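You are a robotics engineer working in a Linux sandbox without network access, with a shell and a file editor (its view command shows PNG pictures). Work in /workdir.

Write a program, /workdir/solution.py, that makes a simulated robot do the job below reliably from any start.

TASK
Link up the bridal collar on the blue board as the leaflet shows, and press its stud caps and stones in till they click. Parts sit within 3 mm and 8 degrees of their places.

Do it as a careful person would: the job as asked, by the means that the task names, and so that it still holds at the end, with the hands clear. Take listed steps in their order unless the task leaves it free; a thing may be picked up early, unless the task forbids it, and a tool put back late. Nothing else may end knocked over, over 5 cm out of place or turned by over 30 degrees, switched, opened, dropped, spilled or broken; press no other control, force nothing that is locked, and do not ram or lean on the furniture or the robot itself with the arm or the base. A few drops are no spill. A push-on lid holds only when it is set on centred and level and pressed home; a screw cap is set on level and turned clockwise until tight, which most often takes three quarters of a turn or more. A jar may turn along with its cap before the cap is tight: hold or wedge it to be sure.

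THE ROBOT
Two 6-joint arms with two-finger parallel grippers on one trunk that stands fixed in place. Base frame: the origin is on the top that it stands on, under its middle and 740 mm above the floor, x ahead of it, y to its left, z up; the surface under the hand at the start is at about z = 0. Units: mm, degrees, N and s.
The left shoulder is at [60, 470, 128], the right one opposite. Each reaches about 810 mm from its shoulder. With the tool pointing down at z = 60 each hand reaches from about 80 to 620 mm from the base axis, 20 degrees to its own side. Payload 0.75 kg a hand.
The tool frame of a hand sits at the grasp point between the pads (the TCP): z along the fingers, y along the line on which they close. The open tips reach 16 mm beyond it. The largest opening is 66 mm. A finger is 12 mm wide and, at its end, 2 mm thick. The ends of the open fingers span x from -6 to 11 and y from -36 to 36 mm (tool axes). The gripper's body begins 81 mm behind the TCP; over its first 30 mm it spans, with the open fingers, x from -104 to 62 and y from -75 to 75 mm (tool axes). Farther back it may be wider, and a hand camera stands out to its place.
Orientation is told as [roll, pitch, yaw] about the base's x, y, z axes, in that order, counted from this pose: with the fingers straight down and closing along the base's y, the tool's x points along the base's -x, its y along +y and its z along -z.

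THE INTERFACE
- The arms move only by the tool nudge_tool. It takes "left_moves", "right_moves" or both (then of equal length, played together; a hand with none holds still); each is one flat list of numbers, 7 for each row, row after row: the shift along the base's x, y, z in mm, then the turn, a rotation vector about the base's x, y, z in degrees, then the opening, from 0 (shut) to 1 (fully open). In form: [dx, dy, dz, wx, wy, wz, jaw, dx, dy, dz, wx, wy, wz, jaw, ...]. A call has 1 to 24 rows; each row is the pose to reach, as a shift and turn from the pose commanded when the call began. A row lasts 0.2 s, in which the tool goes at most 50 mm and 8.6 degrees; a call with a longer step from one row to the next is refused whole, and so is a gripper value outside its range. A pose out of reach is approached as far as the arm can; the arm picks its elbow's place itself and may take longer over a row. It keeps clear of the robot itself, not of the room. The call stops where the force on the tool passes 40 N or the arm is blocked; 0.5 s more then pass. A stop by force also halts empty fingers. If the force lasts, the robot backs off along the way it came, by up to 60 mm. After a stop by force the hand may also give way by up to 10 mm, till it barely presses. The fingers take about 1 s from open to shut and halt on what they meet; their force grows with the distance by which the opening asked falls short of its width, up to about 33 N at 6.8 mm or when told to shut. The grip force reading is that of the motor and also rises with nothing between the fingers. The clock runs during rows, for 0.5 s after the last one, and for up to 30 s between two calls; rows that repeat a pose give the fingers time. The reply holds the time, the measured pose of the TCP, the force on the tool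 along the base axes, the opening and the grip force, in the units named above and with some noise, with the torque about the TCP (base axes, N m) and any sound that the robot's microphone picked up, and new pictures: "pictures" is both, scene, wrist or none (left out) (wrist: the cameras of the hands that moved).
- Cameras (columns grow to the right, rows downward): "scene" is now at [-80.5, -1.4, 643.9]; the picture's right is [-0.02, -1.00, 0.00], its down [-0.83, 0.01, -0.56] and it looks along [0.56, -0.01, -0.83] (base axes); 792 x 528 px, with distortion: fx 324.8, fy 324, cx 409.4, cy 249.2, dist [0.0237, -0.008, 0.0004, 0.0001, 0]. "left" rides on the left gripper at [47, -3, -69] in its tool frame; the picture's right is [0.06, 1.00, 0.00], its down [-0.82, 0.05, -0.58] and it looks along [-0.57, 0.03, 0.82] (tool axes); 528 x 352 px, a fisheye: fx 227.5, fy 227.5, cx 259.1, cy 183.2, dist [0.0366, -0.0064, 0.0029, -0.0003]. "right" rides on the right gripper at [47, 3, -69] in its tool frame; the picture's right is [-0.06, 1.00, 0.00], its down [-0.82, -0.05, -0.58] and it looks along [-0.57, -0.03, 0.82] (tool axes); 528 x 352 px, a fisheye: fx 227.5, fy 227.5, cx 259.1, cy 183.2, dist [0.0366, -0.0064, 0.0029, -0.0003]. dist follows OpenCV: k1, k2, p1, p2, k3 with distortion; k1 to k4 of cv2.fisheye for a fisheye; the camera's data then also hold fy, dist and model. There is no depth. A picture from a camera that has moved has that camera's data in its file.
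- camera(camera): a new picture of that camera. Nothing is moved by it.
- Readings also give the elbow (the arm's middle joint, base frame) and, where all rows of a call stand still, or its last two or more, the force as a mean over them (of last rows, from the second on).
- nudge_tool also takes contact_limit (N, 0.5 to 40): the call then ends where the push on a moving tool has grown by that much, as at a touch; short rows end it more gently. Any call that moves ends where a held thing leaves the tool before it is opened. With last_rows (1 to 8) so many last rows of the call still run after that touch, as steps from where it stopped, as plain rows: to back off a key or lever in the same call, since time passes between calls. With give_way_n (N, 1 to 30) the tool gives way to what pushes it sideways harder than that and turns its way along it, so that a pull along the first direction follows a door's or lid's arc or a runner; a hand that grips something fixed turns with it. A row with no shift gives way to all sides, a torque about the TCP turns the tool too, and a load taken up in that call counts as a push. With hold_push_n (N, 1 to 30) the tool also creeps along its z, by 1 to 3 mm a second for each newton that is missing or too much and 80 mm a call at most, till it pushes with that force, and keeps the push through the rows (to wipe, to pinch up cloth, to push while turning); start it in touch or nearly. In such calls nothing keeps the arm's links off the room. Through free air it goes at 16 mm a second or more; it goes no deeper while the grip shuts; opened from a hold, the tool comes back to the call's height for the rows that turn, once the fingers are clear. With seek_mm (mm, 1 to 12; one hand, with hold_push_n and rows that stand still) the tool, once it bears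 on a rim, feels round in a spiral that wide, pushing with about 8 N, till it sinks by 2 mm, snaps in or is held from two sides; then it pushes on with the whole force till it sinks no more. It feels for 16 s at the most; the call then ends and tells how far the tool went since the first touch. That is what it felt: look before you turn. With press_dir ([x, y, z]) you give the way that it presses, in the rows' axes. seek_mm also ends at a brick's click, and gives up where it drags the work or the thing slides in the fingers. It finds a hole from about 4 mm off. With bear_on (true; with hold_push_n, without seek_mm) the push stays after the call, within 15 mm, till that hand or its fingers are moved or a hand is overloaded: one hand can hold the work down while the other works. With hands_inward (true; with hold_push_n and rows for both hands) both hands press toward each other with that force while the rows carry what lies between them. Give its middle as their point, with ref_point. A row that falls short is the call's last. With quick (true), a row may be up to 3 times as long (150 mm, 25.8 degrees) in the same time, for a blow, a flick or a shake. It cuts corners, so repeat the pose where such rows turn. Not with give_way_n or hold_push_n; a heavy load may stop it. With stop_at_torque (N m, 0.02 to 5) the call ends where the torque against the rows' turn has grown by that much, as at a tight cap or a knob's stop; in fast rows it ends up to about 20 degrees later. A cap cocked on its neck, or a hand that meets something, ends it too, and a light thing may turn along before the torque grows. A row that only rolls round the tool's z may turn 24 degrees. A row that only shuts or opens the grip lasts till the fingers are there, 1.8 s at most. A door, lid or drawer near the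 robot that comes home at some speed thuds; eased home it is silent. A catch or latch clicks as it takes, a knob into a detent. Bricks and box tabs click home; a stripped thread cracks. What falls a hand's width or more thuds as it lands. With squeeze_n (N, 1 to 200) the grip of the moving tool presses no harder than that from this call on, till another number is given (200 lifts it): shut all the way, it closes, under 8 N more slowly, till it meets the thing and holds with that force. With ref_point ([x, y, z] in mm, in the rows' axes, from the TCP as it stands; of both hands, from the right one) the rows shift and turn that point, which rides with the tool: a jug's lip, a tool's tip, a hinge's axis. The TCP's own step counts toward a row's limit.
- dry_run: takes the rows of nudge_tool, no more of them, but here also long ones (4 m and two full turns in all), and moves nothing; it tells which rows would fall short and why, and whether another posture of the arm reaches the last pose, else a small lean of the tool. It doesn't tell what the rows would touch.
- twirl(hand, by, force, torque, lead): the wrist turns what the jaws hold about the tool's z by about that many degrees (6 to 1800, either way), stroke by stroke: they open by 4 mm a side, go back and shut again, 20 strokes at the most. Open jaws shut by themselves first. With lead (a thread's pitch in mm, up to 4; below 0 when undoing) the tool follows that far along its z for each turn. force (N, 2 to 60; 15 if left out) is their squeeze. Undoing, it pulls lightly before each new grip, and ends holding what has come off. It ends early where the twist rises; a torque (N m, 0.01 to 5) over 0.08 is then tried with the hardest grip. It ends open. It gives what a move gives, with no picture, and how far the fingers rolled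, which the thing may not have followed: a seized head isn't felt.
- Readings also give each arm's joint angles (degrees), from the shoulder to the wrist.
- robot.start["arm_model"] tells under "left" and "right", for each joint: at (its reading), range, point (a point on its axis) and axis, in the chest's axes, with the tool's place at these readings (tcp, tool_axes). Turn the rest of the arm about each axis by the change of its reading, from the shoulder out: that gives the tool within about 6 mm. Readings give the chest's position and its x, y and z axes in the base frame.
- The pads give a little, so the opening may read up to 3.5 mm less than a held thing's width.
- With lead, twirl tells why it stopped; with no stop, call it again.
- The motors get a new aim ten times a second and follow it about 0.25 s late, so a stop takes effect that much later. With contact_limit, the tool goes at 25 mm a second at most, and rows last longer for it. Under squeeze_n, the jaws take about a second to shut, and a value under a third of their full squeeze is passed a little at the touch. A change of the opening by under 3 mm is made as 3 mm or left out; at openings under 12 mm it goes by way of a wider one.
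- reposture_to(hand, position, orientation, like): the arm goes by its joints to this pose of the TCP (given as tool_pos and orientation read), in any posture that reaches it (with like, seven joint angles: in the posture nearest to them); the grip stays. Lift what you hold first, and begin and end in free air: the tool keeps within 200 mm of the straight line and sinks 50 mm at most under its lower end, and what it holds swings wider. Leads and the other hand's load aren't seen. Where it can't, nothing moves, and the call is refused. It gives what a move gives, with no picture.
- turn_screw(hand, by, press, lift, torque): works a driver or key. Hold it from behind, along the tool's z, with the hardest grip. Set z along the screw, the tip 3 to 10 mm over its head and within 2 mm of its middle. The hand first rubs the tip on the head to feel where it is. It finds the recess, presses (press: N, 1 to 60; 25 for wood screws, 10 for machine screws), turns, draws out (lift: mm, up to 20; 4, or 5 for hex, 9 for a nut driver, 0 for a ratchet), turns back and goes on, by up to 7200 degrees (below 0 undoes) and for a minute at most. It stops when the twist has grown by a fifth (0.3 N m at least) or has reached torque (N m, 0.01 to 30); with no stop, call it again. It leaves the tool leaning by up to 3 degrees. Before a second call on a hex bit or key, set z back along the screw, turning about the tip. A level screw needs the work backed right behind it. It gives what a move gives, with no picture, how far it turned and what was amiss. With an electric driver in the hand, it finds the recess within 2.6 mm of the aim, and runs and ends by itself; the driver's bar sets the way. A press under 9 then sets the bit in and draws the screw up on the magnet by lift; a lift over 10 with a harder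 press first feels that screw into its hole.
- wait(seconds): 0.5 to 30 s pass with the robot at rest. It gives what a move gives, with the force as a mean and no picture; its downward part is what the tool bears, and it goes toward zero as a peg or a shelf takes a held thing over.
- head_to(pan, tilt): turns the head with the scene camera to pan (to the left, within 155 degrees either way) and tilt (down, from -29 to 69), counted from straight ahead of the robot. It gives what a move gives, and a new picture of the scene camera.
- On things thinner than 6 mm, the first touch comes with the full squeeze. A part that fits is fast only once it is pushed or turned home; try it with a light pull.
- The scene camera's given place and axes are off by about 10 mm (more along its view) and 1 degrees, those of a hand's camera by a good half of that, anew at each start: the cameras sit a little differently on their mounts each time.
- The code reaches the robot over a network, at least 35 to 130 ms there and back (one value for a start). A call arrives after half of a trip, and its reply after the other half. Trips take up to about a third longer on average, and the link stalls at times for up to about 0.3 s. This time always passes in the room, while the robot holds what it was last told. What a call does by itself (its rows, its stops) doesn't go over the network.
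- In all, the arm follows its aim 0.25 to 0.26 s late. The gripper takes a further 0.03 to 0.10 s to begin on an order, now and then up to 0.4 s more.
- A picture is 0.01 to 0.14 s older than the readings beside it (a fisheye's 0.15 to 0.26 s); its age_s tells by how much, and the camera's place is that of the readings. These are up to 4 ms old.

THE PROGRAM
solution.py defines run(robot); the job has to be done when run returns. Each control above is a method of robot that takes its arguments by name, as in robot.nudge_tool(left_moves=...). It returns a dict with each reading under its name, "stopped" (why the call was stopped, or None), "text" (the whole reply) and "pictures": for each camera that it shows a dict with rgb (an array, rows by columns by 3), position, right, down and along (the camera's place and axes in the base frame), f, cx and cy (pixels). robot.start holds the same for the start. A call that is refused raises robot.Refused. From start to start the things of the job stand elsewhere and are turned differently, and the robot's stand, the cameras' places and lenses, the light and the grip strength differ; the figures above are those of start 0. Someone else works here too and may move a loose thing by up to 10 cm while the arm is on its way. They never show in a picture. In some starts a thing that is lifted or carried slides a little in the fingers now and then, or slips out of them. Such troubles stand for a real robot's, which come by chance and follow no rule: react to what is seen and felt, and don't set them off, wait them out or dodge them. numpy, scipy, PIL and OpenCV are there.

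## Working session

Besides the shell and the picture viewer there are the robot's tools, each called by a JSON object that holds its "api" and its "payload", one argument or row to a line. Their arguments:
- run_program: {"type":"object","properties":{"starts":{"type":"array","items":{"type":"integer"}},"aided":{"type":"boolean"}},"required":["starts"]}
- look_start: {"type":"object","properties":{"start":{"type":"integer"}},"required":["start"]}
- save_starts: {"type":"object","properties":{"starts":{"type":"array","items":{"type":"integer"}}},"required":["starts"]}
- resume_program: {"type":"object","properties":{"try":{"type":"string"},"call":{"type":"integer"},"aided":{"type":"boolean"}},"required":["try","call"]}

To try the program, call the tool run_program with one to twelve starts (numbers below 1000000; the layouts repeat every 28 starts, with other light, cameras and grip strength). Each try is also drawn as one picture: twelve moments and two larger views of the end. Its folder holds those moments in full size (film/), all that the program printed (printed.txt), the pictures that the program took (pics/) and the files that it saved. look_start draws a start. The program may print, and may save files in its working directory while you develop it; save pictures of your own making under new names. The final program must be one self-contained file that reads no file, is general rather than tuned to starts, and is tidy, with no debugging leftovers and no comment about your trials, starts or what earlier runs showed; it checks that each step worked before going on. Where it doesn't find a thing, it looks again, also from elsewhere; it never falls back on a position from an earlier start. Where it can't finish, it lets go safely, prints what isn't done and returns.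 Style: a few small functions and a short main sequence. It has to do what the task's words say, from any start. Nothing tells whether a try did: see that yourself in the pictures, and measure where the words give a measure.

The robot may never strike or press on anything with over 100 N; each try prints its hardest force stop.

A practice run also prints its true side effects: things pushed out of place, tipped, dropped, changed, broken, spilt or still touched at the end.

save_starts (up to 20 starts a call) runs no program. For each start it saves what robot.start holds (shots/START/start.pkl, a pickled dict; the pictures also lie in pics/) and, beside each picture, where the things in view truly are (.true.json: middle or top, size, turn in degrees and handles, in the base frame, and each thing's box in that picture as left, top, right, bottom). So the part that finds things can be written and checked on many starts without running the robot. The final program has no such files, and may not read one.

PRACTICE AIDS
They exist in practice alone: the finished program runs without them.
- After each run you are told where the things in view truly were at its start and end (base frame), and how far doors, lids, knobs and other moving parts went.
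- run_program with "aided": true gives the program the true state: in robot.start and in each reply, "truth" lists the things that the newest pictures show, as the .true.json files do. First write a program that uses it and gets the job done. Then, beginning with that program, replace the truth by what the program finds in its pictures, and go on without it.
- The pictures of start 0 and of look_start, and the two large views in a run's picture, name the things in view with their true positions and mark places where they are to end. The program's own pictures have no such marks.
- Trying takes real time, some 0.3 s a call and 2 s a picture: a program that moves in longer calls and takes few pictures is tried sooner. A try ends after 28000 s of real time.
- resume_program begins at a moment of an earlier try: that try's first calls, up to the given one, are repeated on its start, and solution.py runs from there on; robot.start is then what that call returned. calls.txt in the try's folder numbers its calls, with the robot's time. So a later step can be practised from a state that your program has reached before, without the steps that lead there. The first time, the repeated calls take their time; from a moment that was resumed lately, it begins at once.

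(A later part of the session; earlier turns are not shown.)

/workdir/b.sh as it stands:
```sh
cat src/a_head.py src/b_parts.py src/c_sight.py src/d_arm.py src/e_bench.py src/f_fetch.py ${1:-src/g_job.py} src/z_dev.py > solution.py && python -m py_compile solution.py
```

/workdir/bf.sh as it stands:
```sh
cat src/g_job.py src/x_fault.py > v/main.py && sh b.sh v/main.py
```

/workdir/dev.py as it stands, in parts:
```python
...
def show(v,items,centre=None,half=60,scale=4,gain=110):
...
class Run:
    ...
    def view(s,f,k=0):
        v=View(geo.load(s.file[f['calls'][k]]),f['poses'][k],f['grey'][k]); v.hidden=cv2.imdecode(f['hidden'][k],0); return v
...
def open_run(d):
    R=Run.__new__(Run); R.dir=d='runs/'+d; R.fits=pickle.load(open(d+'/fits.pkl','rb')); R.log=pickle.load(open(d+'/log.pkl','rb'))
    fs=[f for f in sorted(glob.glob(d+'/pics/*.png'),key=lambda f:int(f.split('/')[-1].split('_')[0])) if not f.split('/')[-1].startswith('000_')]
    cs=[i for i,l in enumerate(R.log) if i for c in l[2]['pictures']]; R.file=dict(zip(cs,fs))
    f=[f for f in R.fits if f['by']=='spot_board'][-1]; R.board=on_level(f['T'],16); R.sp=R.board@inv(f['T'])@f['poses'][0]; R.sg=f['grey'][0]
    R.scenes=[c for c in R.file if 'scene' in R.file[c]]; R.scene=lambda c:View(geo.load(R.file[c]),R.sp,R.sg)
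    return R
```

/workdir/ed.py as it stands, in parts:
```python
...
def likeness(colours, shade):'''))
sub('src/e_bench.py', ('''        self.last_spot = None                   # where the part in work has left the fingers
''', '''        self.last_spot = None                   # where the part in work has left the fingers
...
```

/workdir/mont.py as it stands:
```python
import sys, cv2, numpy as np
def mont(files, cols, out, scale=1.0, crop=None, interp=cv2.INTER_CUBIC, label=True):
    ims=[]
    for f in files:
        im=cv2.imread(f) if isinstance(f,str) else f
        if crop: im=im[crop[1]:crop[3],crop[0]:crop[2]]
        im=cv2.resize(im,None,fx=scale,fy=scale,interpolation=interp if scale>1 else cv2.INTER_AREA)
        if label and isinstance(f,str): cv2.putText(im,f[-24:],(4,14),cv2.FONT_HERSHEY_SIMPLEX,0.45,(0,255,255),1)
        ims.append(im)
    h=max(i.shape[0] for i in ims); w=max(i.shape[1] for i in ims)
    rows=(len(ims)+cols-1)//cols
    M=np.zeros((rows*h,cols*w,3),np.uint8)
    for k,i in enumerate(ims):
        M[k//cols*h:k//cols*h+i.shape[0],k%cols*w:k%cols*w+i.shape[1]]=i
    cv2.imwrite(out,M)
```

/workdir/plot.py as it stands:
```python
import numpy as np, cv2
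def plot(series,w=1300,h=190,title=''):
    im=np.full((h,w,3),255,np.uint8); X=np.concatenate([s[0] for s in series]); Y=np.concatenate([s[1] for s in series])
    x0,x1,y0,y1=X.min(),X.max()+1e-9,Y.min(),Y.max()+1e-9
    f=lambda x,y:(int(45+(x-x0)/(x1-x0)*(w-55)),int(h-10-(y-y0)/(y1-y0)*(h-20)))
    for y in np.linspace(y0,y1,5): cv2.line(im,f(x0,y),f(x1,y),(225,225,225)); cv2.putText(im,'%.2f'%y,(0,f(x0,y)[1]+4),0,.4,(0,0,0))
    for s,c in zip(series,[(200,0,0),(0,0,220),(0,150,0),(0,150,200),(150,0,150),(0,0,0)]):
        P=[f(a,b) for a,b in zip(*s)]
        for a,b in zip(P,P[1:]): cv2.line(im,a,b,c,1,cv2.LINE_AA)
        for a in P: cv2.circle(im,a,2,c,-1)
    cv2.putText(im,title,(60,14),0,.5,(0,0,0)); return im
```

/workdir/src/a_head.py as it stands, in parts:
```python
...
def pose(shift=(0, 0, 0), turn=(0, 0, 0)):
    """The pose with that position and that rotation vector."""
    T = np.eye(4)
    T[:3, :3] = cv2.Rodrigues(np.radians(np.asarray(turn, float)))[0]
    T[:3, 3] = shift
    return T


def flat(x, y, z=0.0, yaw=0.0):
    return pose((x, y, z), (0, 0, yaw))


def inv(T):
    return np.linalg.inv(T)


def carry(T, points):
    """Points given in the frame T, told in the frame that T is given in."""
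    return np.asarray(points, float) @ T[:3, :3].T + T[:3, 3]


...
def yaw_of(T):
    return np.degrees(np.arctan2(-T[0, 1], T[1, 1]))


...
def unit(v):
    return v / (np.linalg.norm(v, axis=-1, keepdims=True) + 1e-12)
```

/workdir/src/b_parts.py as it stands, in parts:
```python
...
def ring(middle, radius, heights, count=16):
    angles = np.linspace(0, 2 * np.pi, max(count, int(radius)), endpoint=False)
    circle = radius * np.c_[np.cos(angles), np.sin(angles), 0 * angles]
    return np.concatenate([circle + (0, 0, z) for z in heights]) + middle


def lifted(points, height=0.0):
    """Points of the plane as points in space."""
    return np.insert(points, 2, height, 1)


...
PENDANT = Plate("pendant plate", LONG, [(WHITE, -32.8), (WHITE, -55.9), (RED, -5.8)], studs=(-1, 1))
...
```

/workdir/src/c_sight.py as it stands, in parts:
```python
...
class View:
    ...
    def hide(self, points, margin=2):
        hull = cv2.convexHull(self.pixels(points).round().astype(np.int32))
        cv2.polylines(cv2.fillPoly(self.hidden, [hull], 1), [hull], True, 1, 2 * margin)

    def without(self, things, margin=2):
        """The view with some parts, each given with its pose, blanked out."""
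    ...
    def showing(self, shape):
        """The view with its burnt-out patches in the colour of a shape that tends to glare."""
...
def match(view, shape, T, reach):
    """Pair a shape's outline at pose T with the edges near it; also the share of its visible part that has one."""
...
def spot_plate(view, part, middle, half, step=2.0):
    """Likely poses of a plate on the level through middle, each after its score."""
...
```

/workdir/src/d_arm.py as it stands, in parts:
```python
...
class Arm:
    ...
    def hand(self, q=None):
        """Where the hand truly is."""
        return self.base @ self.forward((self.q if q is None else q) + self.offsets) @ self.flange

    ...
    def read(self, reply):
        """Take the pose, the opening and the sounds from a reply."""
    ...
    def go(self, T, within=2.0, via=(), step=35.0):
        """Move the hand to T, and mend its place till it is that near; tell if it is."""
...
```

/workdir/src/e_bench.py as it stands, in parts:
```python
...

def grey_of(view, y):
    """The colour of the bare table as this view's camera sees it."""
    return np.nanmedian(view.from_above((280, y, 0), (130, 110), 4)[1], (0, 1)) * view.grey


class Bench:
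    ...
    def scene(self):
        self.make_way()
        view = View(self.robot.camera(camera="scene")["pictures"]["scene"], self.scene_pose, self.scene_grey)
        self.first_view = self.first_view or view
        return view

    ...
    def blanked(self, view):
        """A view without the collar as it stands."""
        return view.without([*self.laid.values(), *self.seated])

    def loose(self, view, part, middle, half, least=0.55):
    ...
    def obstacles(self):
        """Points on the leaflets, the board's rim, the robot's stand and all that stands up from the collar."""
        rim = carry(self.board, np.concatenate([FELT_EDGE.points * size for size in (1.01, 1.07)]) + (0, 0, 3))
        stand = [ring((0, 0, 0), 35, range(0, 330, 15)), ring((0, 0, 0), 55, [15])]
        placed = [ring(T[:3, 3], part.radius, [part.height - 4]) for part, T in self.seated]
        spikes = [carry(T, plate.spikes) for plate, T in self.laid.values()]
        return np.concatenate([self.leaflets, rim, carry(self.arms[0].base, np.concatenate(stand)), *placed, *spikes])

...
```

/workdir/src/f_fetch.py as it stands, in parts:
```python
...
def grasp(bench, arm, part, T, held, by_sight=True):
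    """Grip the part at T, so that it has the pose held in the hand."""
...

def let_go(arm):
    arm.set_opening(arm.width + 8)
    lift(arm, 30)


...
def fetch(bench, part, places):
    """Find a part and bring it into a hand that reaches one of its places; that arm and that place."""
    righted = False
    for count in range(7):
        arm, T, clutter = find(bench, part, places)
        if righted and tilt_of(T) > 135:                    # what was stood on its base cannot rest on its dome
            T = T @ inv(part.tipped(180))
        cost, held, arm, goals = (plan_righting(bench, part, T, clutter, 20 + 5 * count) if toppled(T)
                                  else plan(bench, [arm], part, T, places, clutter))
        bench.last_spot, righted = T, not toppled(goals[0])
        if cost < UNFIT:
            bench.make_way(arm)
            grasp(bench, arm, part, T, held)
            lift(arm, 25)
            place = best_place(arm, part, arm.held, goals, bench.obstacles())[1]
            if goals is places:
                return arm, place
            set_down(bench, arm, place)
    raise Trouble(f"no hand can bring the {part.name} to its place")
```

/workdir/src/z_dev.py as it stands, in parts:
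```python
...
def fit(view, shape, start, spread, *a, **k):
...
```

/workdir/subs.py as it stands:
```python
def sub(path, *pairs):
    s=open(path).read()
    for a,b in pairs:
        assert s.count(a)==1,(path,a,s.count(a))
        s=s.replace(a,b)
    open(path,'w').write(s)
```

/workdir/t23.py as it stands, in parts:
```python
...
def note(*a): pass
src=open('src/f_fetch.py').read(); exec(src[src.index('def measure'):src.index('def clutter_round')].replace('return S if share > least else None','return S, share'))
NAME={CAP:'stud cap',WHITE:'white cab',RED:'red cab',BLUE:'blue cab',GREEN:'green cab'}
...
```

View /workdir/v/a.png

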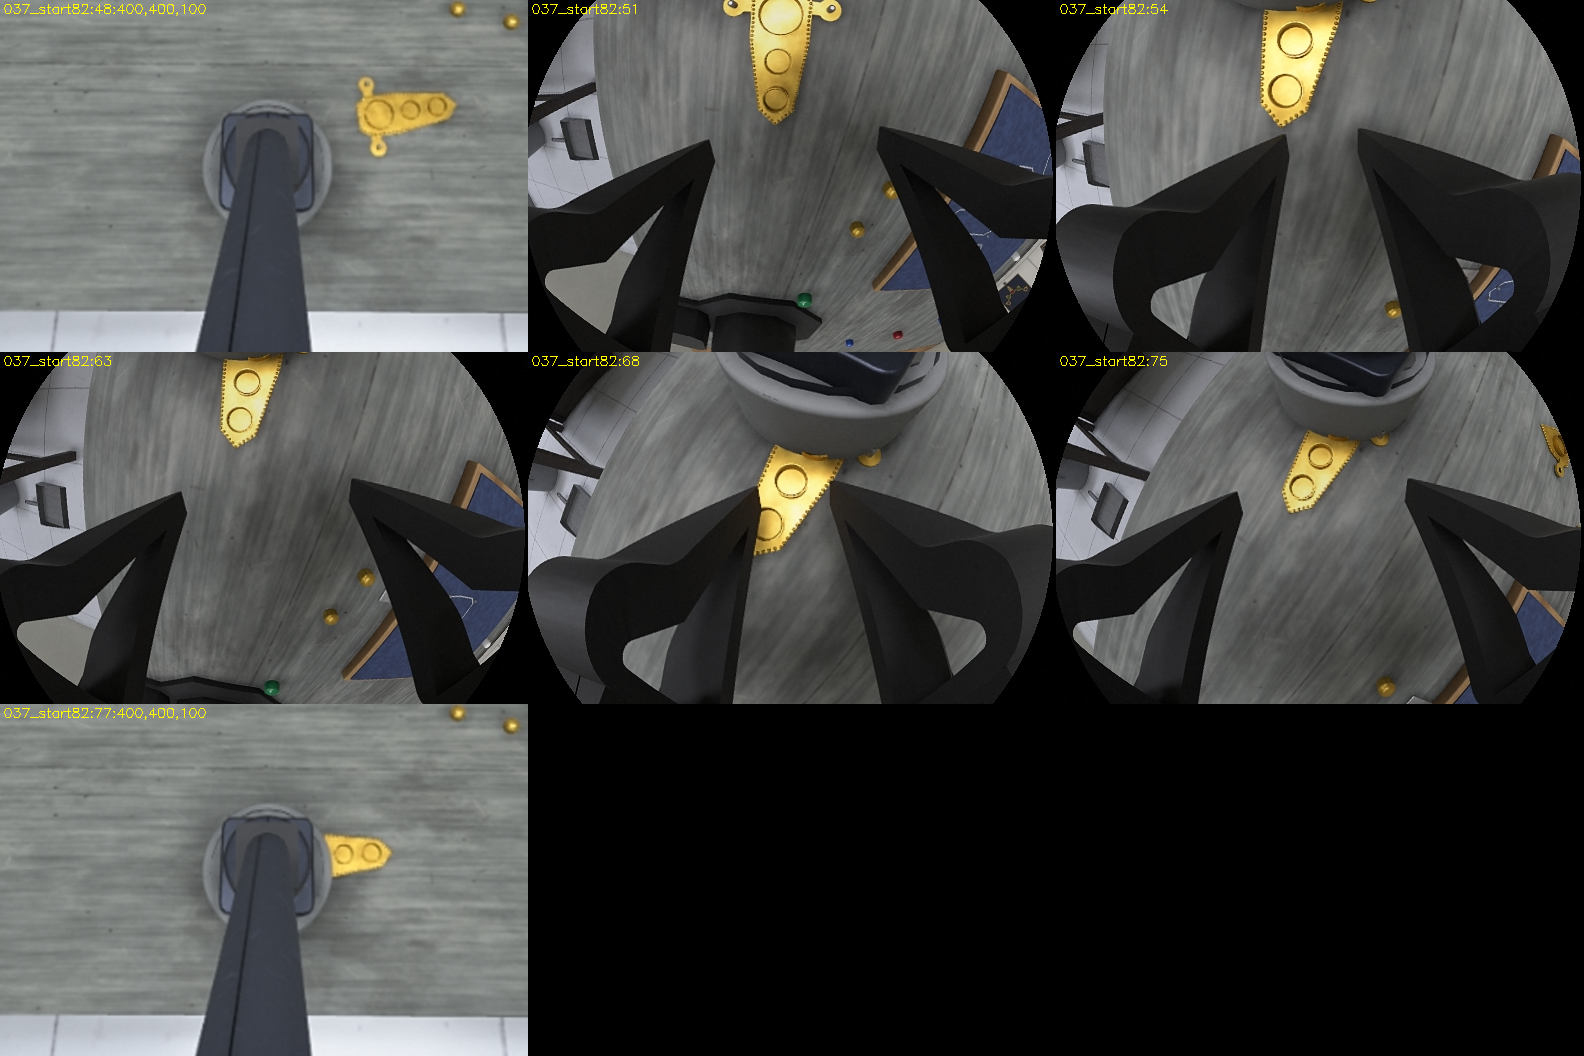

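```bash
cd /workdir; grep -h "no longer there\|not in the fingers" runs/0[23]*/notes.txt | sed 's/^\[[0-9]*\] //' | sort | uniq -c | sort -rn; cat > t27.py <<'E'
# moves of loose things: the head's sighting against the first successful close measure before the grasp
import glob,re,numpy as np
n=0
for d in sorted(glob.glob('runs/0[23]*')):
    try: L=open(d+'/notes.txt').read().split('\n')
    except: continue
    n+=1; first=None; k=0
    for l in L:
        m=re.match(r'\[(\d+)\] loose (.*?) \[\(np.float\d+\(([\d.]+)\), ([-\d.]+), ([-\d.]+)',l)
        if m and first is None: first=(m[2],np.array([float(m[4]),float(m[5])]),m[1])
        m=re.match(r'\[(\d+)\] measure (.*?) \[(.*?)\] ([\d.]+)',l)
        if m and first and m[2]==first[0] and float(m[4])>.7: last=np.array(m[3].split(),float)
        if ' at grasp' in l and first:
            k+=1
            if np.linalg.norm(last[:2]-first[1])>14 and 'INJECT' not in ''.join(L): print(d,k,first[0],first[1],'->',last[:2].round(),round(np.linalg.norm(last[:2]-first[1])))
            first='held',None,None
        if ' laid ' in l or ' bear ' in l: first=None
        if first and first[0]=='held': last=np.zeros(2); first=('held',np.zeros(2),0)
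print(n)
E
python t27.py
cat > t28.py <<'E'
exec(open('dev.py').read())
R=open_run('037_start82'); ims=[]
for c in (68,75):
    f=[f for f in R.fits if f['calls'][0]==c][0]; v=R.view(f); v.hidden[:]=0
    ims.append(show(v,[(ring((0,0,0),50,[0],80),flat(13,9)),(ring((0,0,0),55,[0],80),flat(13,9)),(ring((0,0,0),55,[30],80),flat(13,9))],scale=2)[:400,250:900])
v=R.scene(77); ims.append(cv2.resize(show(v,[(ring((0,0,0),50,[0],80),flat(13,9)),(ring((0,0,0),55,[0],80),flat(13,9)),(ring((0,0,0),55,[30],80),flat(13,9))],(13,9,0),50,4),(400,400)))
cv2.imwrite('v/a.png',np.hstack(ims))
E
python t28.py
```

```text
     12 TROUBLE the link plate is no longer there
      9 TROUBLE the white stone is not in the fingers
      9 TROUBLE the white stone is no longer there
      8 TROUBLE the right end plate is no longer there
      5 TROUBLE the pendant plate is no longer there
      4 TROUBLE the stud cap is no longer there
      4 TROUBLE the left end plate is no longer there
      4 TROUBLE the green stone is not in the fingers
      3 TROUBLE the link plate is not in the fingers
      2 trouble Trouble('the pendant plate is no longer there')
      2 TROUBLE the blue stone is no longer there
      1 TROUBLE the right end plate is not in the fingers
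      1 TROUBLE the green stone is no longer there
runs/021_start3 8 stud cap [ 402. -197.] -> [ 398. -113.] 84
runs/021_start3 14 blue stone [ 247. -232.] -> [ 205. -230.] 42
runs/022_start21 5 left end plate [570. 196.] -> [512. 273.] 97
runs/022_start21 10 stud cap [ 334. -450.] -> [ 339. -406.] 44
runs/022_start5 2 right end plate [267. 234.] -> [321. 222.] 56
runs/027_start28 2 right end plate [362. 198.] -> [374. 298.] 100
runs/027_start35 7 link plate [324. 328.] -> [380. 344.] 59
runs/027_start35 9 stud cap [ 358. -275.] -> [ 291. -278.] 67
runs/027_start36 9 stud cap [ 272. -269.] -> [ 244. -311.] 50
runs/027_start37 4 left end plate [ 90. 104.] -> [401. 248.] 343
runs/027_start39 6 link plate [178. 321.] -> [239. 272.] 79
runs/027_start39 13 white stone [ 296. -286.] -> [ 270. -338.] 58
runs/027_start42 2 right end plate [347. 304.] -> [376. 347.] 52
runs/027_start43 13 white stone [ 112. -173.] -> [  90. -236.] 66
runs/029_start26 12 white stone [ 440. -251.] -> [338. -30.] 243
runs/029_start27 3 left end plate [286. 144.] -> [460.  56.] 195
runs/029_start27 11 stud cap [ 435. -644.] -> [ 395. -598.] 61
runs/029_start35 10 stud cap [ 432. -206.] -> [ 358. -274.] 101
runs/029_start46 5 link plate [195. 204.] -> [279. 114.] 123
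runs/033_start48 9 stud cap [ 220. -130.] -> [ 300. -143.] 81
runs/033_start48 17 blue stone [391. 101.] -> [382. 177.] 77
runs/033_start49 10 stud cap [ 380. -400.] -> [ 380. -442.] 42
runs/033_start51 2 right end plate [ -4. 155.] -> [-27. 208.] 58
runs/033_start52 7 link plate [241. 189.] -> [299. 137.] 78
runs/033_start53 8 stud cap [  96. -241.] -> [ 167. -249.] 72
runs/033_start54 5 link plate [334. 165.] -> [249. 142.] 88
runs/033_start54 7 stud cap [ 136. -162.] -> [ 126. -208.] 47
runs/033_start54 11 white stone [ 451. -236.] -> [349. -17.] 241
runs/034_start54 7 stud cap [ 136. -162.] -> [ 126. -208.] 47
runs/034_start58 11 stud cap [ 400. -150.] -> [374. -75.] 79
runs/034_start59 15 blue stone [ 217. -211.] -> [ 262. -210.] 46
runs/034_start61 2 right end plate [246. 241.] -> [320. 243.] 74
runs/034_start63 7 link plate [294. 341.] -> [337. 257.] 95
runs/034_start65 1 pendant plate [291. 148.] -> [243. 162.] 50
runs/034_start66 3 left end plate [393. 255.] -> [391. 320.] 65
runs/035_start71 12 white stone [ 100. -176.] -> [  78. -239.] 67
runs/035_start73 1 pendant plate [267. 140.] -> [287. 234.] 96
runs/035_start73 10 stud cap [ 370. -202.] -> [ 332. -251.] 62
runs/035_start76 8 stud cap [ 216. -139.] -> [ 296. -150.] 80
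runs/035_start77 10 stud cap [ 361. -448.] -> [ 364. -403.] 45
runs/035_start79 20 blue stone [378. 150.] -> [412. 221.] 79
runs/036_start80 1 pendant plate [158.  80.] -> [78. 91.] 81
runs/036_start81 4 left end plate [470. 336.] -> [521. 288.] 70
runs/036_start82 2 right end plate [331.  42.] -> [245.  21.] 88
runs/036_start82 8 stud cap [ 151. -160.] -> [ 140. -207.] 48
runs/036_start83 9 stud cap [ 252. -349.] -> [ 208. -423.] 86
runs/036_start86 5 link plate [102. 316.] -> [ 40. 295.] 66
runs/036_start87 15 blue stone [ 259. -240.] -> [ 216. -238.] 43
runs/036_start88 7 link plate [202. 290.] -> [144. 223.] 89
runs/036_start88 15 blue stone [ 338. -226.] -> [ 290. -261.] 59
runs/036_start95 3 right end plate [386. 186.] -> [300. 132.] 102
runs/036_start95 6 link plate [199. 312.] -> [263. 266.] 79
106
```

View /workdir/v/a.png

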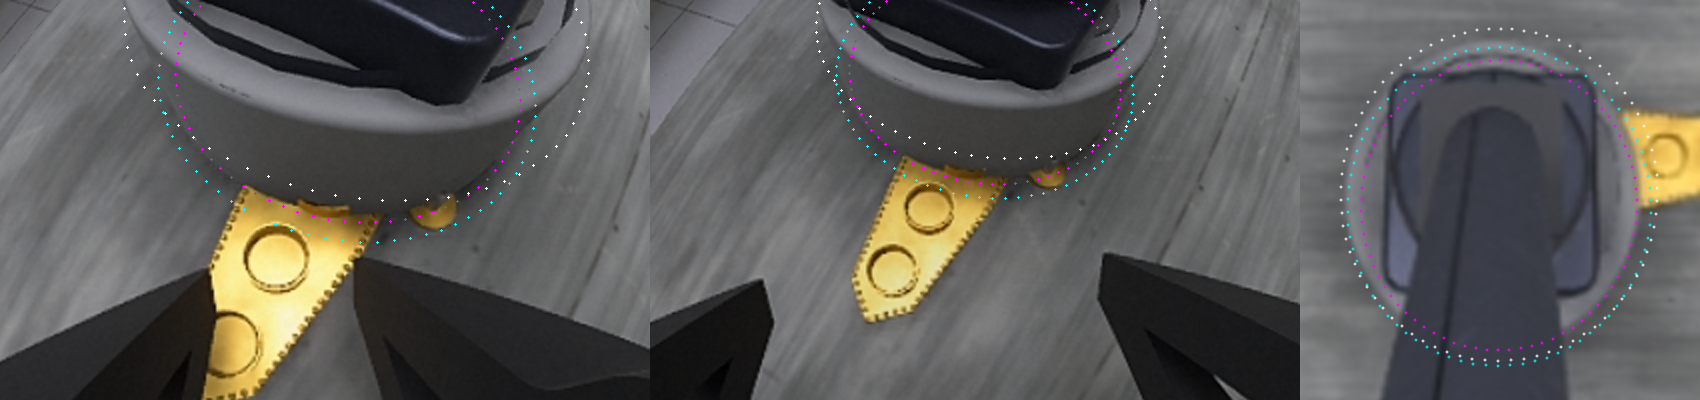

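```bash
cd /workdir; sed -n 55,66p runs/037_start82/calls.txt | cut -c1-150; python - <<'E'
from subs import sub
sub('src/e_bench.py',
('''

def grey_of(view, y):''','''STAND_FOOT, STAND_POST = ring((0, 0, 0), 53, (0, 15, 30)), ring((0, 0, 0), 35, range(0, 330, 15))


def grey_of(view, y):'''),
('''        """A view without the collar as it stands."""
        return view.without([*self.laid.values(), *self.seated])
''','''        """A view without the collar as it stands, and without the foot of the robot's stand."""
        view = view.without([*self.laid.values(), *self.seated])
        view.hide(carry(self.arms[0].base, STAND_FOOT))
        return view
'''),
('''        stand = [ring((0, 0, 0), 35, range(0, 330, 15)), ring((0, 0, 0), 55, [15])]
''','''        stand = carry(self.arms[0].base, np.r_[STAND_FOOT, STAND_POST])
'''),
('''carry(self.arms[0].base, np.concatenate(stand)), *placed''','''stand, *placed'''))
sub('src/f_fetch.py',
('''def let_go(arm):
''','''def draw_out(arm):
    """Slide the held part out, if it reaches in under the foot of the robot's stand."""
    rim = carry(inv(arm.base) @ arm.hand() @ arm.held, lifted(arm.part.rim))[:, :2]
    depth = STAND_FOOT[:, 0].max() - np.linalg.norm(rim, axis=1).min()
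    if depth > 0:
        arm.go(pose((*unit(rim.mean(0)) * (depth + 15), 1)) @ arm.hand(), 10, step=10)


def let_go(arm):
'''),
('''            grasp(bench, arm, part, T, held)
''','''            grasp(bench, arm, part, T, held)
            draw_out(arm)
'''))
E
sed -n 1,14p src/e_bench.py
cat > src/x_fault.py <<'E'

# ---- development only: resuming, and forcing the pressing round
_Bench = Bench


def Bench(robot):
    if len(robot.start.get('pictures') or {}) < 3:
        left = robot.camera(camera='left')
        robot.start = robot.camera(camera='right')
        robot.start['pictures'].update(left['pictures'])
    bench = _Bench(robot)
    bench.arms[0].pops = 1
    return bench
E
sh bf.sh
```

```text
55 95.6 s nudge_tool
56 96.9 s nudge_tool
57 102.3 s nudge_tool
58 103.9 s nudge_tool
59 104.6 s reposture_to
60 105.4 s reposture_to
61 110.8 s nudge_tool
62 112.2 s nudge_tool
63 112.2 s camera
64 118.6 s nudge_tool
65 119.8 s nudge_tool
66 120.8 s nudge_tool

# ---------------------------------------------------------------- the bench

# From where a hand looks at the board: so far back, aside and up, with so much lean, roll and turn.
SIGHTING_POSES = ((60, 0, 170, 12, 0, 0), (150, 0, 130, 30, 0, 0), (40, 50, 110, 5, -18, 30),
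                  (40, -50, 110, 5, 18, -30), (0, 20, 75, 0, 0, -80), (0, -20, 75, 0, 0, 80),
                  (20, 0, 70, 0, 0, 0), (110, 0, 220, 15, 0, 0), (90, 0, 70, 35, 0, 0))
STAND_FOOT, STAND_POST = ring((0, 0, 0), 53, (0, 15, 30)), ring((0, 0, 0), 35, range(0, 330, 15))


def grey_of(view, y):
    """The colour of the bare table as this view's camera sees it."""
    return np.nanmedian(view.from_above((280, y, 0), (130, 110), 4)[1], (0, 1)) * view.grey
```

{"api": "resume_program", "payload": {
  "try": "037_start82",
  "call": 60,
  "aided": true
}}

```text
start 82: the program crashed; ended at 106 s after 2 calls; force stops 0; side effects: none; picture: runs/038_start82/film.png
truly, at the start (base frame, mm): long pendant plate middle [50.0, -118.0, 6.0], turned 8.0 degrees; left end plate middle [435.0, 5.0, 5.0], turned -103.0 degrees; right end plate middle [306.0, 44.0, 5.0], turned 160.0 degrees; link plate middle [187.0, 93.0, 4.0], turned -94.0 degrees; link plate middle [335.0, 166.0, 4.0], turned -165.0 degrees; stud cap middle [141.0, -170.0, 6.0], turned -43.0 degrees; stud cap middle [129.0, -216.0, 6.0], turned -20.0 degrees; stud cap middle [381.0, -348.0, 6.0], turned -62.0 degrees; stud cap middle [424.0, -388.0, 6.0], turned 92.0 degrees; red cabochon middle [370.0, -525.0, 8.0], turned 32.0 degrees; white cabochon middle [354.0, -28.0, 7.0], turned -25.0 degrees; white cabochon middle [451.0, -247.0, 7.0], turned 99.0 degrees; green cabochon middle [431.0, -344.0, 8.0], turned 72.0 degrees; green cabochon middle [115.0, -352.0, 8.0], turned 66.0 degrees; blue cabochon middle [265.0, -556.0, 8.0], turned -132.0 degrees; blue cabochon middle [455.0, -467.0, 8.0], turned 161.0 degrees
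truly, at the end (base frame, mm): long pendant plate middle [17.0, -61.0, 6.0], turned 3.0 degrees; left end plate middle [435.0, 5.0, 5.0], turned -103.0 degrees; right end plate middle [306.0, 44.0, 5.0], turned 160.0 degrees; link plate middle [187.0, 93.0, 4.0], turned -94.0 degrees; link plate middle [335.0, 166.0, 4.0], turned -165.0 degrees; stud cap middle [141.0, -170.0, 6.0], turned -43.0 degrees; stud cap middle [129.0, -216.0, 6.0], turned -20.0 degrees; stud cap middle [381.0, -348.0, 6.0], turned -62.0 degrees; stud cap middle [424.0, -388.0, 6.0], turned 92.0 degrees; red cabochon middle [370.0, -525.0, 8.0], turned 32.0 degrees; white cabochon middle [354.0, -28.0, 7.0], turned -25.0 degrees; white cabochon middle [451.0, -247.0, 7.0], turned 99.0 degrees; green cabochon middle [431.0, -344.0, 8.0], turned 72.0 degrees; green cabochon middle [115.0, -352.0, 8.0], turned 66.0 degrees; blue cabochon middle [265.0, -556.0, 8.0], turned -132.0 degrees; blue cabochon middle [455.0, -467.0, 8.0], turned 161.0 degrees
cpu 0.5
Traceback (most recent call last):
  File "solution.py", line 1371, in run
    _run(_Rec(robot))
    ~~~~^^^^^^^^^^^^^
  File "solution.py", line 1285, in run
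    bench = Bench(robot)
  File "solution.py", line 1303, in Bench
    bench = _Bench(robot)
  File "solution.py", line 689, in __init__
    self.arms = [Arm(robot, side) for side in ("left", "right")]
                 ~~~^^^^^^^^^^^^^
  File "solution.py", line 487, in __init__
    self.read(robot.start)
    ~~~~~~~~~^^^^^^^^^^^^^
  File "solution.py", line 1351, in _read2
    _read(self, reply)
    ~~~~~^^^^^^^^^^^^^
  File "solution.py", line 532, in read
    self.readings = [reply[f"{self.side}_{name}"] for name in ("tool_pos", "orientation", "joint angles")]
                     ~~~~~^^^^^^^^^^^^^^^^^^^^^^^
KeyError: 'left_tool_pos'
```

```bash
cd /workdir; cat > src/x_fault.py <<'E'

# ---- development only: resuming, and forcing the pressing round
_Bench = Bench


def Bench(robot):
    if len(robot.start.get('pictures') or {}) < 3:
        robot.start = dict(robot.start, pictures={s: robot.camera(camera=s)['pictures'][s] for s in ('left', 'right')})
    bench = _Bench(robot)
    bench.arms[0].pops = 1
    return bench
E
sh bf.sh
```

```text
(no output)
```

{"api": "resume_program", "payload": {
  "try": "037_start82",
  "call": 60,
  "aided": true
}}

```text
start 82: the program ran to its end; ended at 1092 s after 610 calls; force stops 0; side effects: none; picture: runs/039_start82/film.png
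truly, at the start (base frame, mm): long pendant plate middle [50.0, -118.0, 6.0], turned 8.0 degrees; left end plate middle [435.0, 5.0, 5.0], turned -103.0 degrees; right end plate middle [306.0, 44.0, 5.0], turned 160.0 degrees; link plate middle [187.0, 93.0, 4.0], turned -94.0 degrees; link plate middle [335.0, 166.0, 4.0], turned -165.0 degrees; stud cap middle [141.0, -170.0, 6.0], turned -43.0 degrees; stud cap middle [129.0, -216.0, 6.0], turned -20.0 degrees; stud cap middle [381.0, -348.0, 6.0], turned -62.0 degrees; stud cap middle [424.0, -388.0, 6.0], turned 92.0 degrees; red cabochon middle [370.0, -525.0, 8.0], turned 32.0 degrees; white cabochon middle [354.0, -28.0, 7.0], turned -25.0 degrees; white cabochon middle [451.0, -247.0, 7.0], turned 99.0 degrees; green cabochon middle [431.0, -344.0, 8.0], turned 72.0 degrees; green cabochon middle [115.0, -352.0, 8.0], turned 66.0 degrees; blue cabochon middle [265.0, -556.0, 8.0], turned -132.0 degrees; blue cabochon middle [455.0, -467.0, 8.0], turned 161.0 degrees
truly, at the end (base frame, mm): long pendant plate middle [246.0, -181.0, 22.0], turned -91.0 degrees; left end plate middle [341.0, -84.0, 21.0], turned -153.0 degrees; right end plate middle [340.0, -276.0, 21.0], turned -23.0 degrees; link plate middle [279.0, -237.0, 20.0], turned -59.0 degrees; link plate middle [280.0, -126.0, 20.0], turned -121.0 degrees; stud cap middle [276.0, -208.0, 26.0], turned -29.0 degrees; stud cap middle [277.0, -155.0, 26.0], turned -22.0 degrees; stud cap middle [304.0, -253.0, 26.0], turned -24.0 degrees; stud cap middle [306.0, -109.0, 26.0], turned 60.0 degrees; red cabochon middle [271.0, -181.0, 26.0], turned 92.0 degrees; white cabochon middle [221.0, -180.0, 25.0], turned -105.0 degrees; white cabochon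 middle [244.0, -181.0, 25.0], turned -81.0 degrees; green cabochon middle [285.0, -128.0, 26.0], turned 40.0 degrees; green cabochon middle [283.0, -235.0, 26.0], turned 111.0 degrees; blue cabochon middle [325.0, -270.0, 26.0], turned -125.0 degrees; blue cabochon middle [326.0, -91.0, 26.0], turned -112.0 degrees
Setback: the pendant plate was not found.
Setback: the pendant plate was not found.
[207] REPLY t=507.4 ['the right tool went since the first touch: [0.0, -1.7, -4.5]']
The collar is done.
cpu 73.3
```

```bash
cd /workdir; grep -v calibration runs/039_start82/notes.txt | sed 's/np.float64//g' | awk '/laid pendant/{print;exit}{print}' | cut -c1-170 | grep -v "pendant plate \[\]$"
```

```text
[8] fingers [-3.67  1.51  1.36 -0.37  0.83 -0.22] 0.99
[24] calibrated left [15.26  9.63  0.12  0.    0.    0.23] [ 0.    0.12 -0.01 -0.11  1.19  0.  ] [-0.45 -0.01  0.72 -0.14 -0.18  2.03]
[28] fingers [-7.65 -4.19  4.82 -0.02 -0.14  1.54] 0.98
[46] calibrated right [10.48  8.86 -0.57  0.    0.    0.23] [ 0.    0.28 -0.57 -0.35  0.97  0.  ] [-0.57  0.07  0.89  0.18 -0.15 -0.47]
[48] loose pendant plate [((0.57), 213.0, 103.0, 0.0), ((0.57), 350.0, 164.0, 0.0)]
[48] plan pendant plate right 5.22 lean 0.0 direct
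[50] loose pendant plate [((0.54), 210.0, 101.0, 0.0)]
[50] measure pendant plate [210.27 101.    -0.65  -1.08   1.06 -93.71] 0.55 1.35
[52] loose pendant plate [((0.57), 213.0, 103.0, 0.0), ((0.57), 351.0, 164.0, 0.0)]
[52] plan pendant plate left 13.32 lean 10.0 relay
[54] loose pendant plate [((0.51), 349.0, 163.0, 0.0)]
[54] measure pendant plate [ 348.53  163.28    0.01   -0.36    2.21 -165.54] 0.48 1.54
[56] loose pendant plate [((0.57), 213.0, 103.0, 0.0), ((0.57), 350.0, 164.0, 0.0)]
[73] loose pendant plate [((0.89), 348.0, 163.0, 0.0), ((0.56), 210.0, 100.0, 0.0)]
[73] plan pendant plate left 13.33 lean 10.0 relay
[75] loose pendant plate [((0.5), 349.0, 163.0, 0.0)]
[75] measure pendant plate [ 348.86  162.88   -0.44   -0.61    1.92 -165.64] 0.48 1.38
[81] loose pendant plate [((0.57), 350.0, 163.0, 0.0), ((0.56), 210.0, 103.0, 0.0)]
[81] plan pendant plate left 13.32 lean 10.0 relay
[83] loose pendant plate [((0.5), 349.0, 163.0, 0.0)]
[83] measure pendant plate [ 348.83  163.1    -0.32   -0.87    0.98 -165.75] 0.46 0.9
[83] trouble Trouble('the pendant plate was not found')
[89] loose pendant plate [((0.57), 213.0, 103.0, 0.0), ((0.57), 351.0, 164.0, 0.0)]
[89] plan pendant plate right 5.23 lean 0.0 direct
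[91] loose pendant plate [((0.54), 210.0, 101.0, 0.0)]
[91] measure pendant plate [210.49 100.7   -0.36  -1.33   1.07 -93.63] 0.54 1.53
[93] loose pendant plate [((0.57), 213.0, 103.0, 0.0), ((0.57), 350.0, 164.0, 0.0)]
[93] plan pendant plate left 13.33 lean 10.0 relay
[95] loose pendant plate [((0.51), 348.0, 163.0, 0.0)]
[95] measure pendant plate [ 348.48  163.18    0.02   -0.3     1.12 -165.58] 0.43 0.8
[97] loose pendant plate [((0.57), 213.0, 103.0, 0.0), ((0.57), 350.0, 164.0, 0.0)]
[114] loose pendant plate [((0.89), 348.0, 163.0, 0.0), ((0.56), 210.0, 100.0, 0.0)]
[114] plan pendant plate left 13.32 lean 10.0 relay
[116] loose pendant plate [((0.51), 349.0, 163.0, 0.0)]
[116] measure pendant plate [ 348.9   162.92   -0.46   -0.78    2.4  -165.68] 0.53 1.73
[122] loose pendant plate [((0.55), 349.0, 163.0, 0.0)]
[122] plan pendant plate left 13.31 lean 10.0 relay
[124] loose pendant plate [((0.51), 349.0, 163.0, 0.0)]
[124] measure pendant plate [ 349.01  163.3    -0.39   -0.73    2.3  -165.64] 0.52 1.66
[124] trouble Trouble('the pendant plate was not found')
[130] loose pendant plate [((0.57), 26.0, -31.0, 0.0), ((0.57), 213.0, 103.0, 0.0), ((0.57), 351.0, 164.0, 0.0)]
[130] plan pendant plate right 22.24 lean 28.0 relay
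[133] loose pendant plate [((0.23), 2.0, -9.0, 0.0)]
[133] loose pendant plate [((0.67), 25.0, -26.0, 0.0)]
[133] measure pendant plate [ 25.13 -20.35   0.42  -1.17  -0.09   3.33] 1.0 1.17
[133] plan pendant plate right 41.38 lean 35.0 relay
[135] measure pendant plate [ 25.2  -20.07  -0.32  -0.85  -0.28   3.39] 0.92 0.89
[137] at grasp [-0.1  -0.96  0.2   0.01 -0.03  0.36]
[138] in hand pendant plate [ 0.51  0.7   0.15  0.94  0.46 -1.09] 0.37 15.0
[142] in hand pendant plate [ 0.91  0.88  0.77  1.5   1.1  -1.84] 1.0 15.0
[146] plan pendant plate right 1.02 lean 0.0 direct
[149] loose pendant plate [((0.99), 342.0, -148.0, 16.0), ((0.22), 342.0, -183.0, 16.0)]
[149] loose pendant plate [((0.99), 342.0, -148.0, 16.0)]
[149] measure pendant plate [ 342.33 -148.27   16.02    0.56    0.07    0.01] 0.99 0.56
[149] plan pendant plate right 1.14 lean 0.0 direct
[151] measure pendant plate [ 342.2  -148.48   15.85   -0.77    0.      0.09] 0.96 0.77
[154] at grasp [-0.8   0.29 -0.06 -0.02  0.02  0.05]
[155] in hand pendant plate [ 0.69 -0.05  0.61  0.08  0.48 -0.15] 0.98 14.8
[159] in hand pendant plate [-0.06 -0.14 -0.03 -0.01 -0.14 -0.05] 1.0 14.8
[159] board in [-0.13 -0.27  0.06 -0.    0.   -0.01] 0.11
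[161] land [0. 0.] [ 0.5   0.37  0.86 -0.    0.06 -0.1 ] [0.3 0.4 9. ]
[165] measure pendant plate [ 289.01 -170.19   16.43    0.03   -0.12  -90.4 ] 0.98 0.11
[165] board in [ 0.31 -0.28  0.15 -0.   -0.01 -0.03] 0.8
[165] laid pendant [-0.12  0.35  0.43 -0.06 -0.09 -0.28]
```

```bash
cd /workdir; cat > t29.py <<'E'
exec(open('dev.py').read())
FOOT=ring((15,9,0),53,(0,15,30))
R=open_run('037_start82')
views=[R.scene(c) for c in (77,81,85)]+[R.view([f for f in R.fits if f['calls'][0]==c][0]) for c in (63,68,75,121)]
truth=flat(25.2,-20.2,0,3.2); ims=[]
for v in views:
    v.hide(FOOT)
    got=spot_plate(v,PENDANT,(25,-20,0),100)
    print([(round(s,2),T[:2,3].round(),round(yaw_of(T))) for s,T in got], 'from truth',round(fit(v.showing(PENDANT),PENDANT,truth,(3,3,5,6,6,5),(6,4,2,2))[1],2))
    ims.append(cv2.resize(show(v,[(PENDANT,T) for s,T in got[:1]],(25,-50,0),60 if v.lens['model']!='fisheye' else 130,3),(360,360)))
mont(ims,4,'v/a.png',1)
E
python t29.py
```

```text
[(np.float64(0.27), array([ 27., -37.]), 6), (np.float64(0.29), array([ 23., -78.]), 172)] from truth 1.0
[(np.float64(0.36), array([ 26., -34.]), 7), (np.float64(0.29), array([ 23., -78.]), 172)] from truth 1.0
[(np.float64(0.31), array([ 26., -36.]), 7), (np.float64(0.29), array([ 23., -78.]), 172)] from truth 1.0
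[(np.float64(0.63), array([ 26., -27.]), 3), (np.float64(0.26), array([ 23., -79.]), 171), (np.float64(0.0), array([107.,  74.]), 6), (np.float64(0.0), array([107.,  14.]), 174), (np.float64(0.0), array([-57., -34.]), -174), (np.float64(0.0), array([-69.,  62.]), 96), (np.float64(0.0), array([59., 62.]), 96), (np.float64(0.0), array([-57.,  14.]), -174), (np.float64(0.0), array([-9., 62.]), -96)] from truth 0.98
[(np.float64(0.43), array([  17., -110.]), 166), (np.float64(0.27), array([ 25., -53.]), -3), (np.float64(0.0), array([107., -80.]), 174), (np.float64(0.0), array([115., -26.]), -66), (np.float64(0.0), array([-57.,  70.]), -6), (np.float64(0.0), array([-57.,  10.]), -174), (np.float64(0.0), array([57., 70.]), 6), (np.float64(0.0), array([-9., 62.]), -96)] from truth 0.92
[(np.float64(0.67), array([ 25., -27.]), 3), (np.float64(0.26), array([ 23., -78.]), 174), (np.float64(0.0), array([ 99., -30.]), 30), (np.float64(0.0), array([-55.,  72.]), -12), (np.float64(0.0), array([-57.,  14.]), -174), (np.float64(0.0), array([49., 70.]), 12), (np.float64(0.0), array([-9., 62.]), -96)] from truth 0.98
[(np.float64(0.97), array([ 26., -20.]), 3), (np.float64(0.25), array([ 22., -79.]), 170), (np.float64(0.0), array([ 99., -34.]), 36), (np.float64(0.0), array([-53.,  70.]), -12), (np.float64(0.0), array([-57.,  12.]), -174), (np.float64(0.0), array([49., 70.]), 12), (np.float64(0.0), array([-9., 62.]), -96)] from truth 0.98
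```

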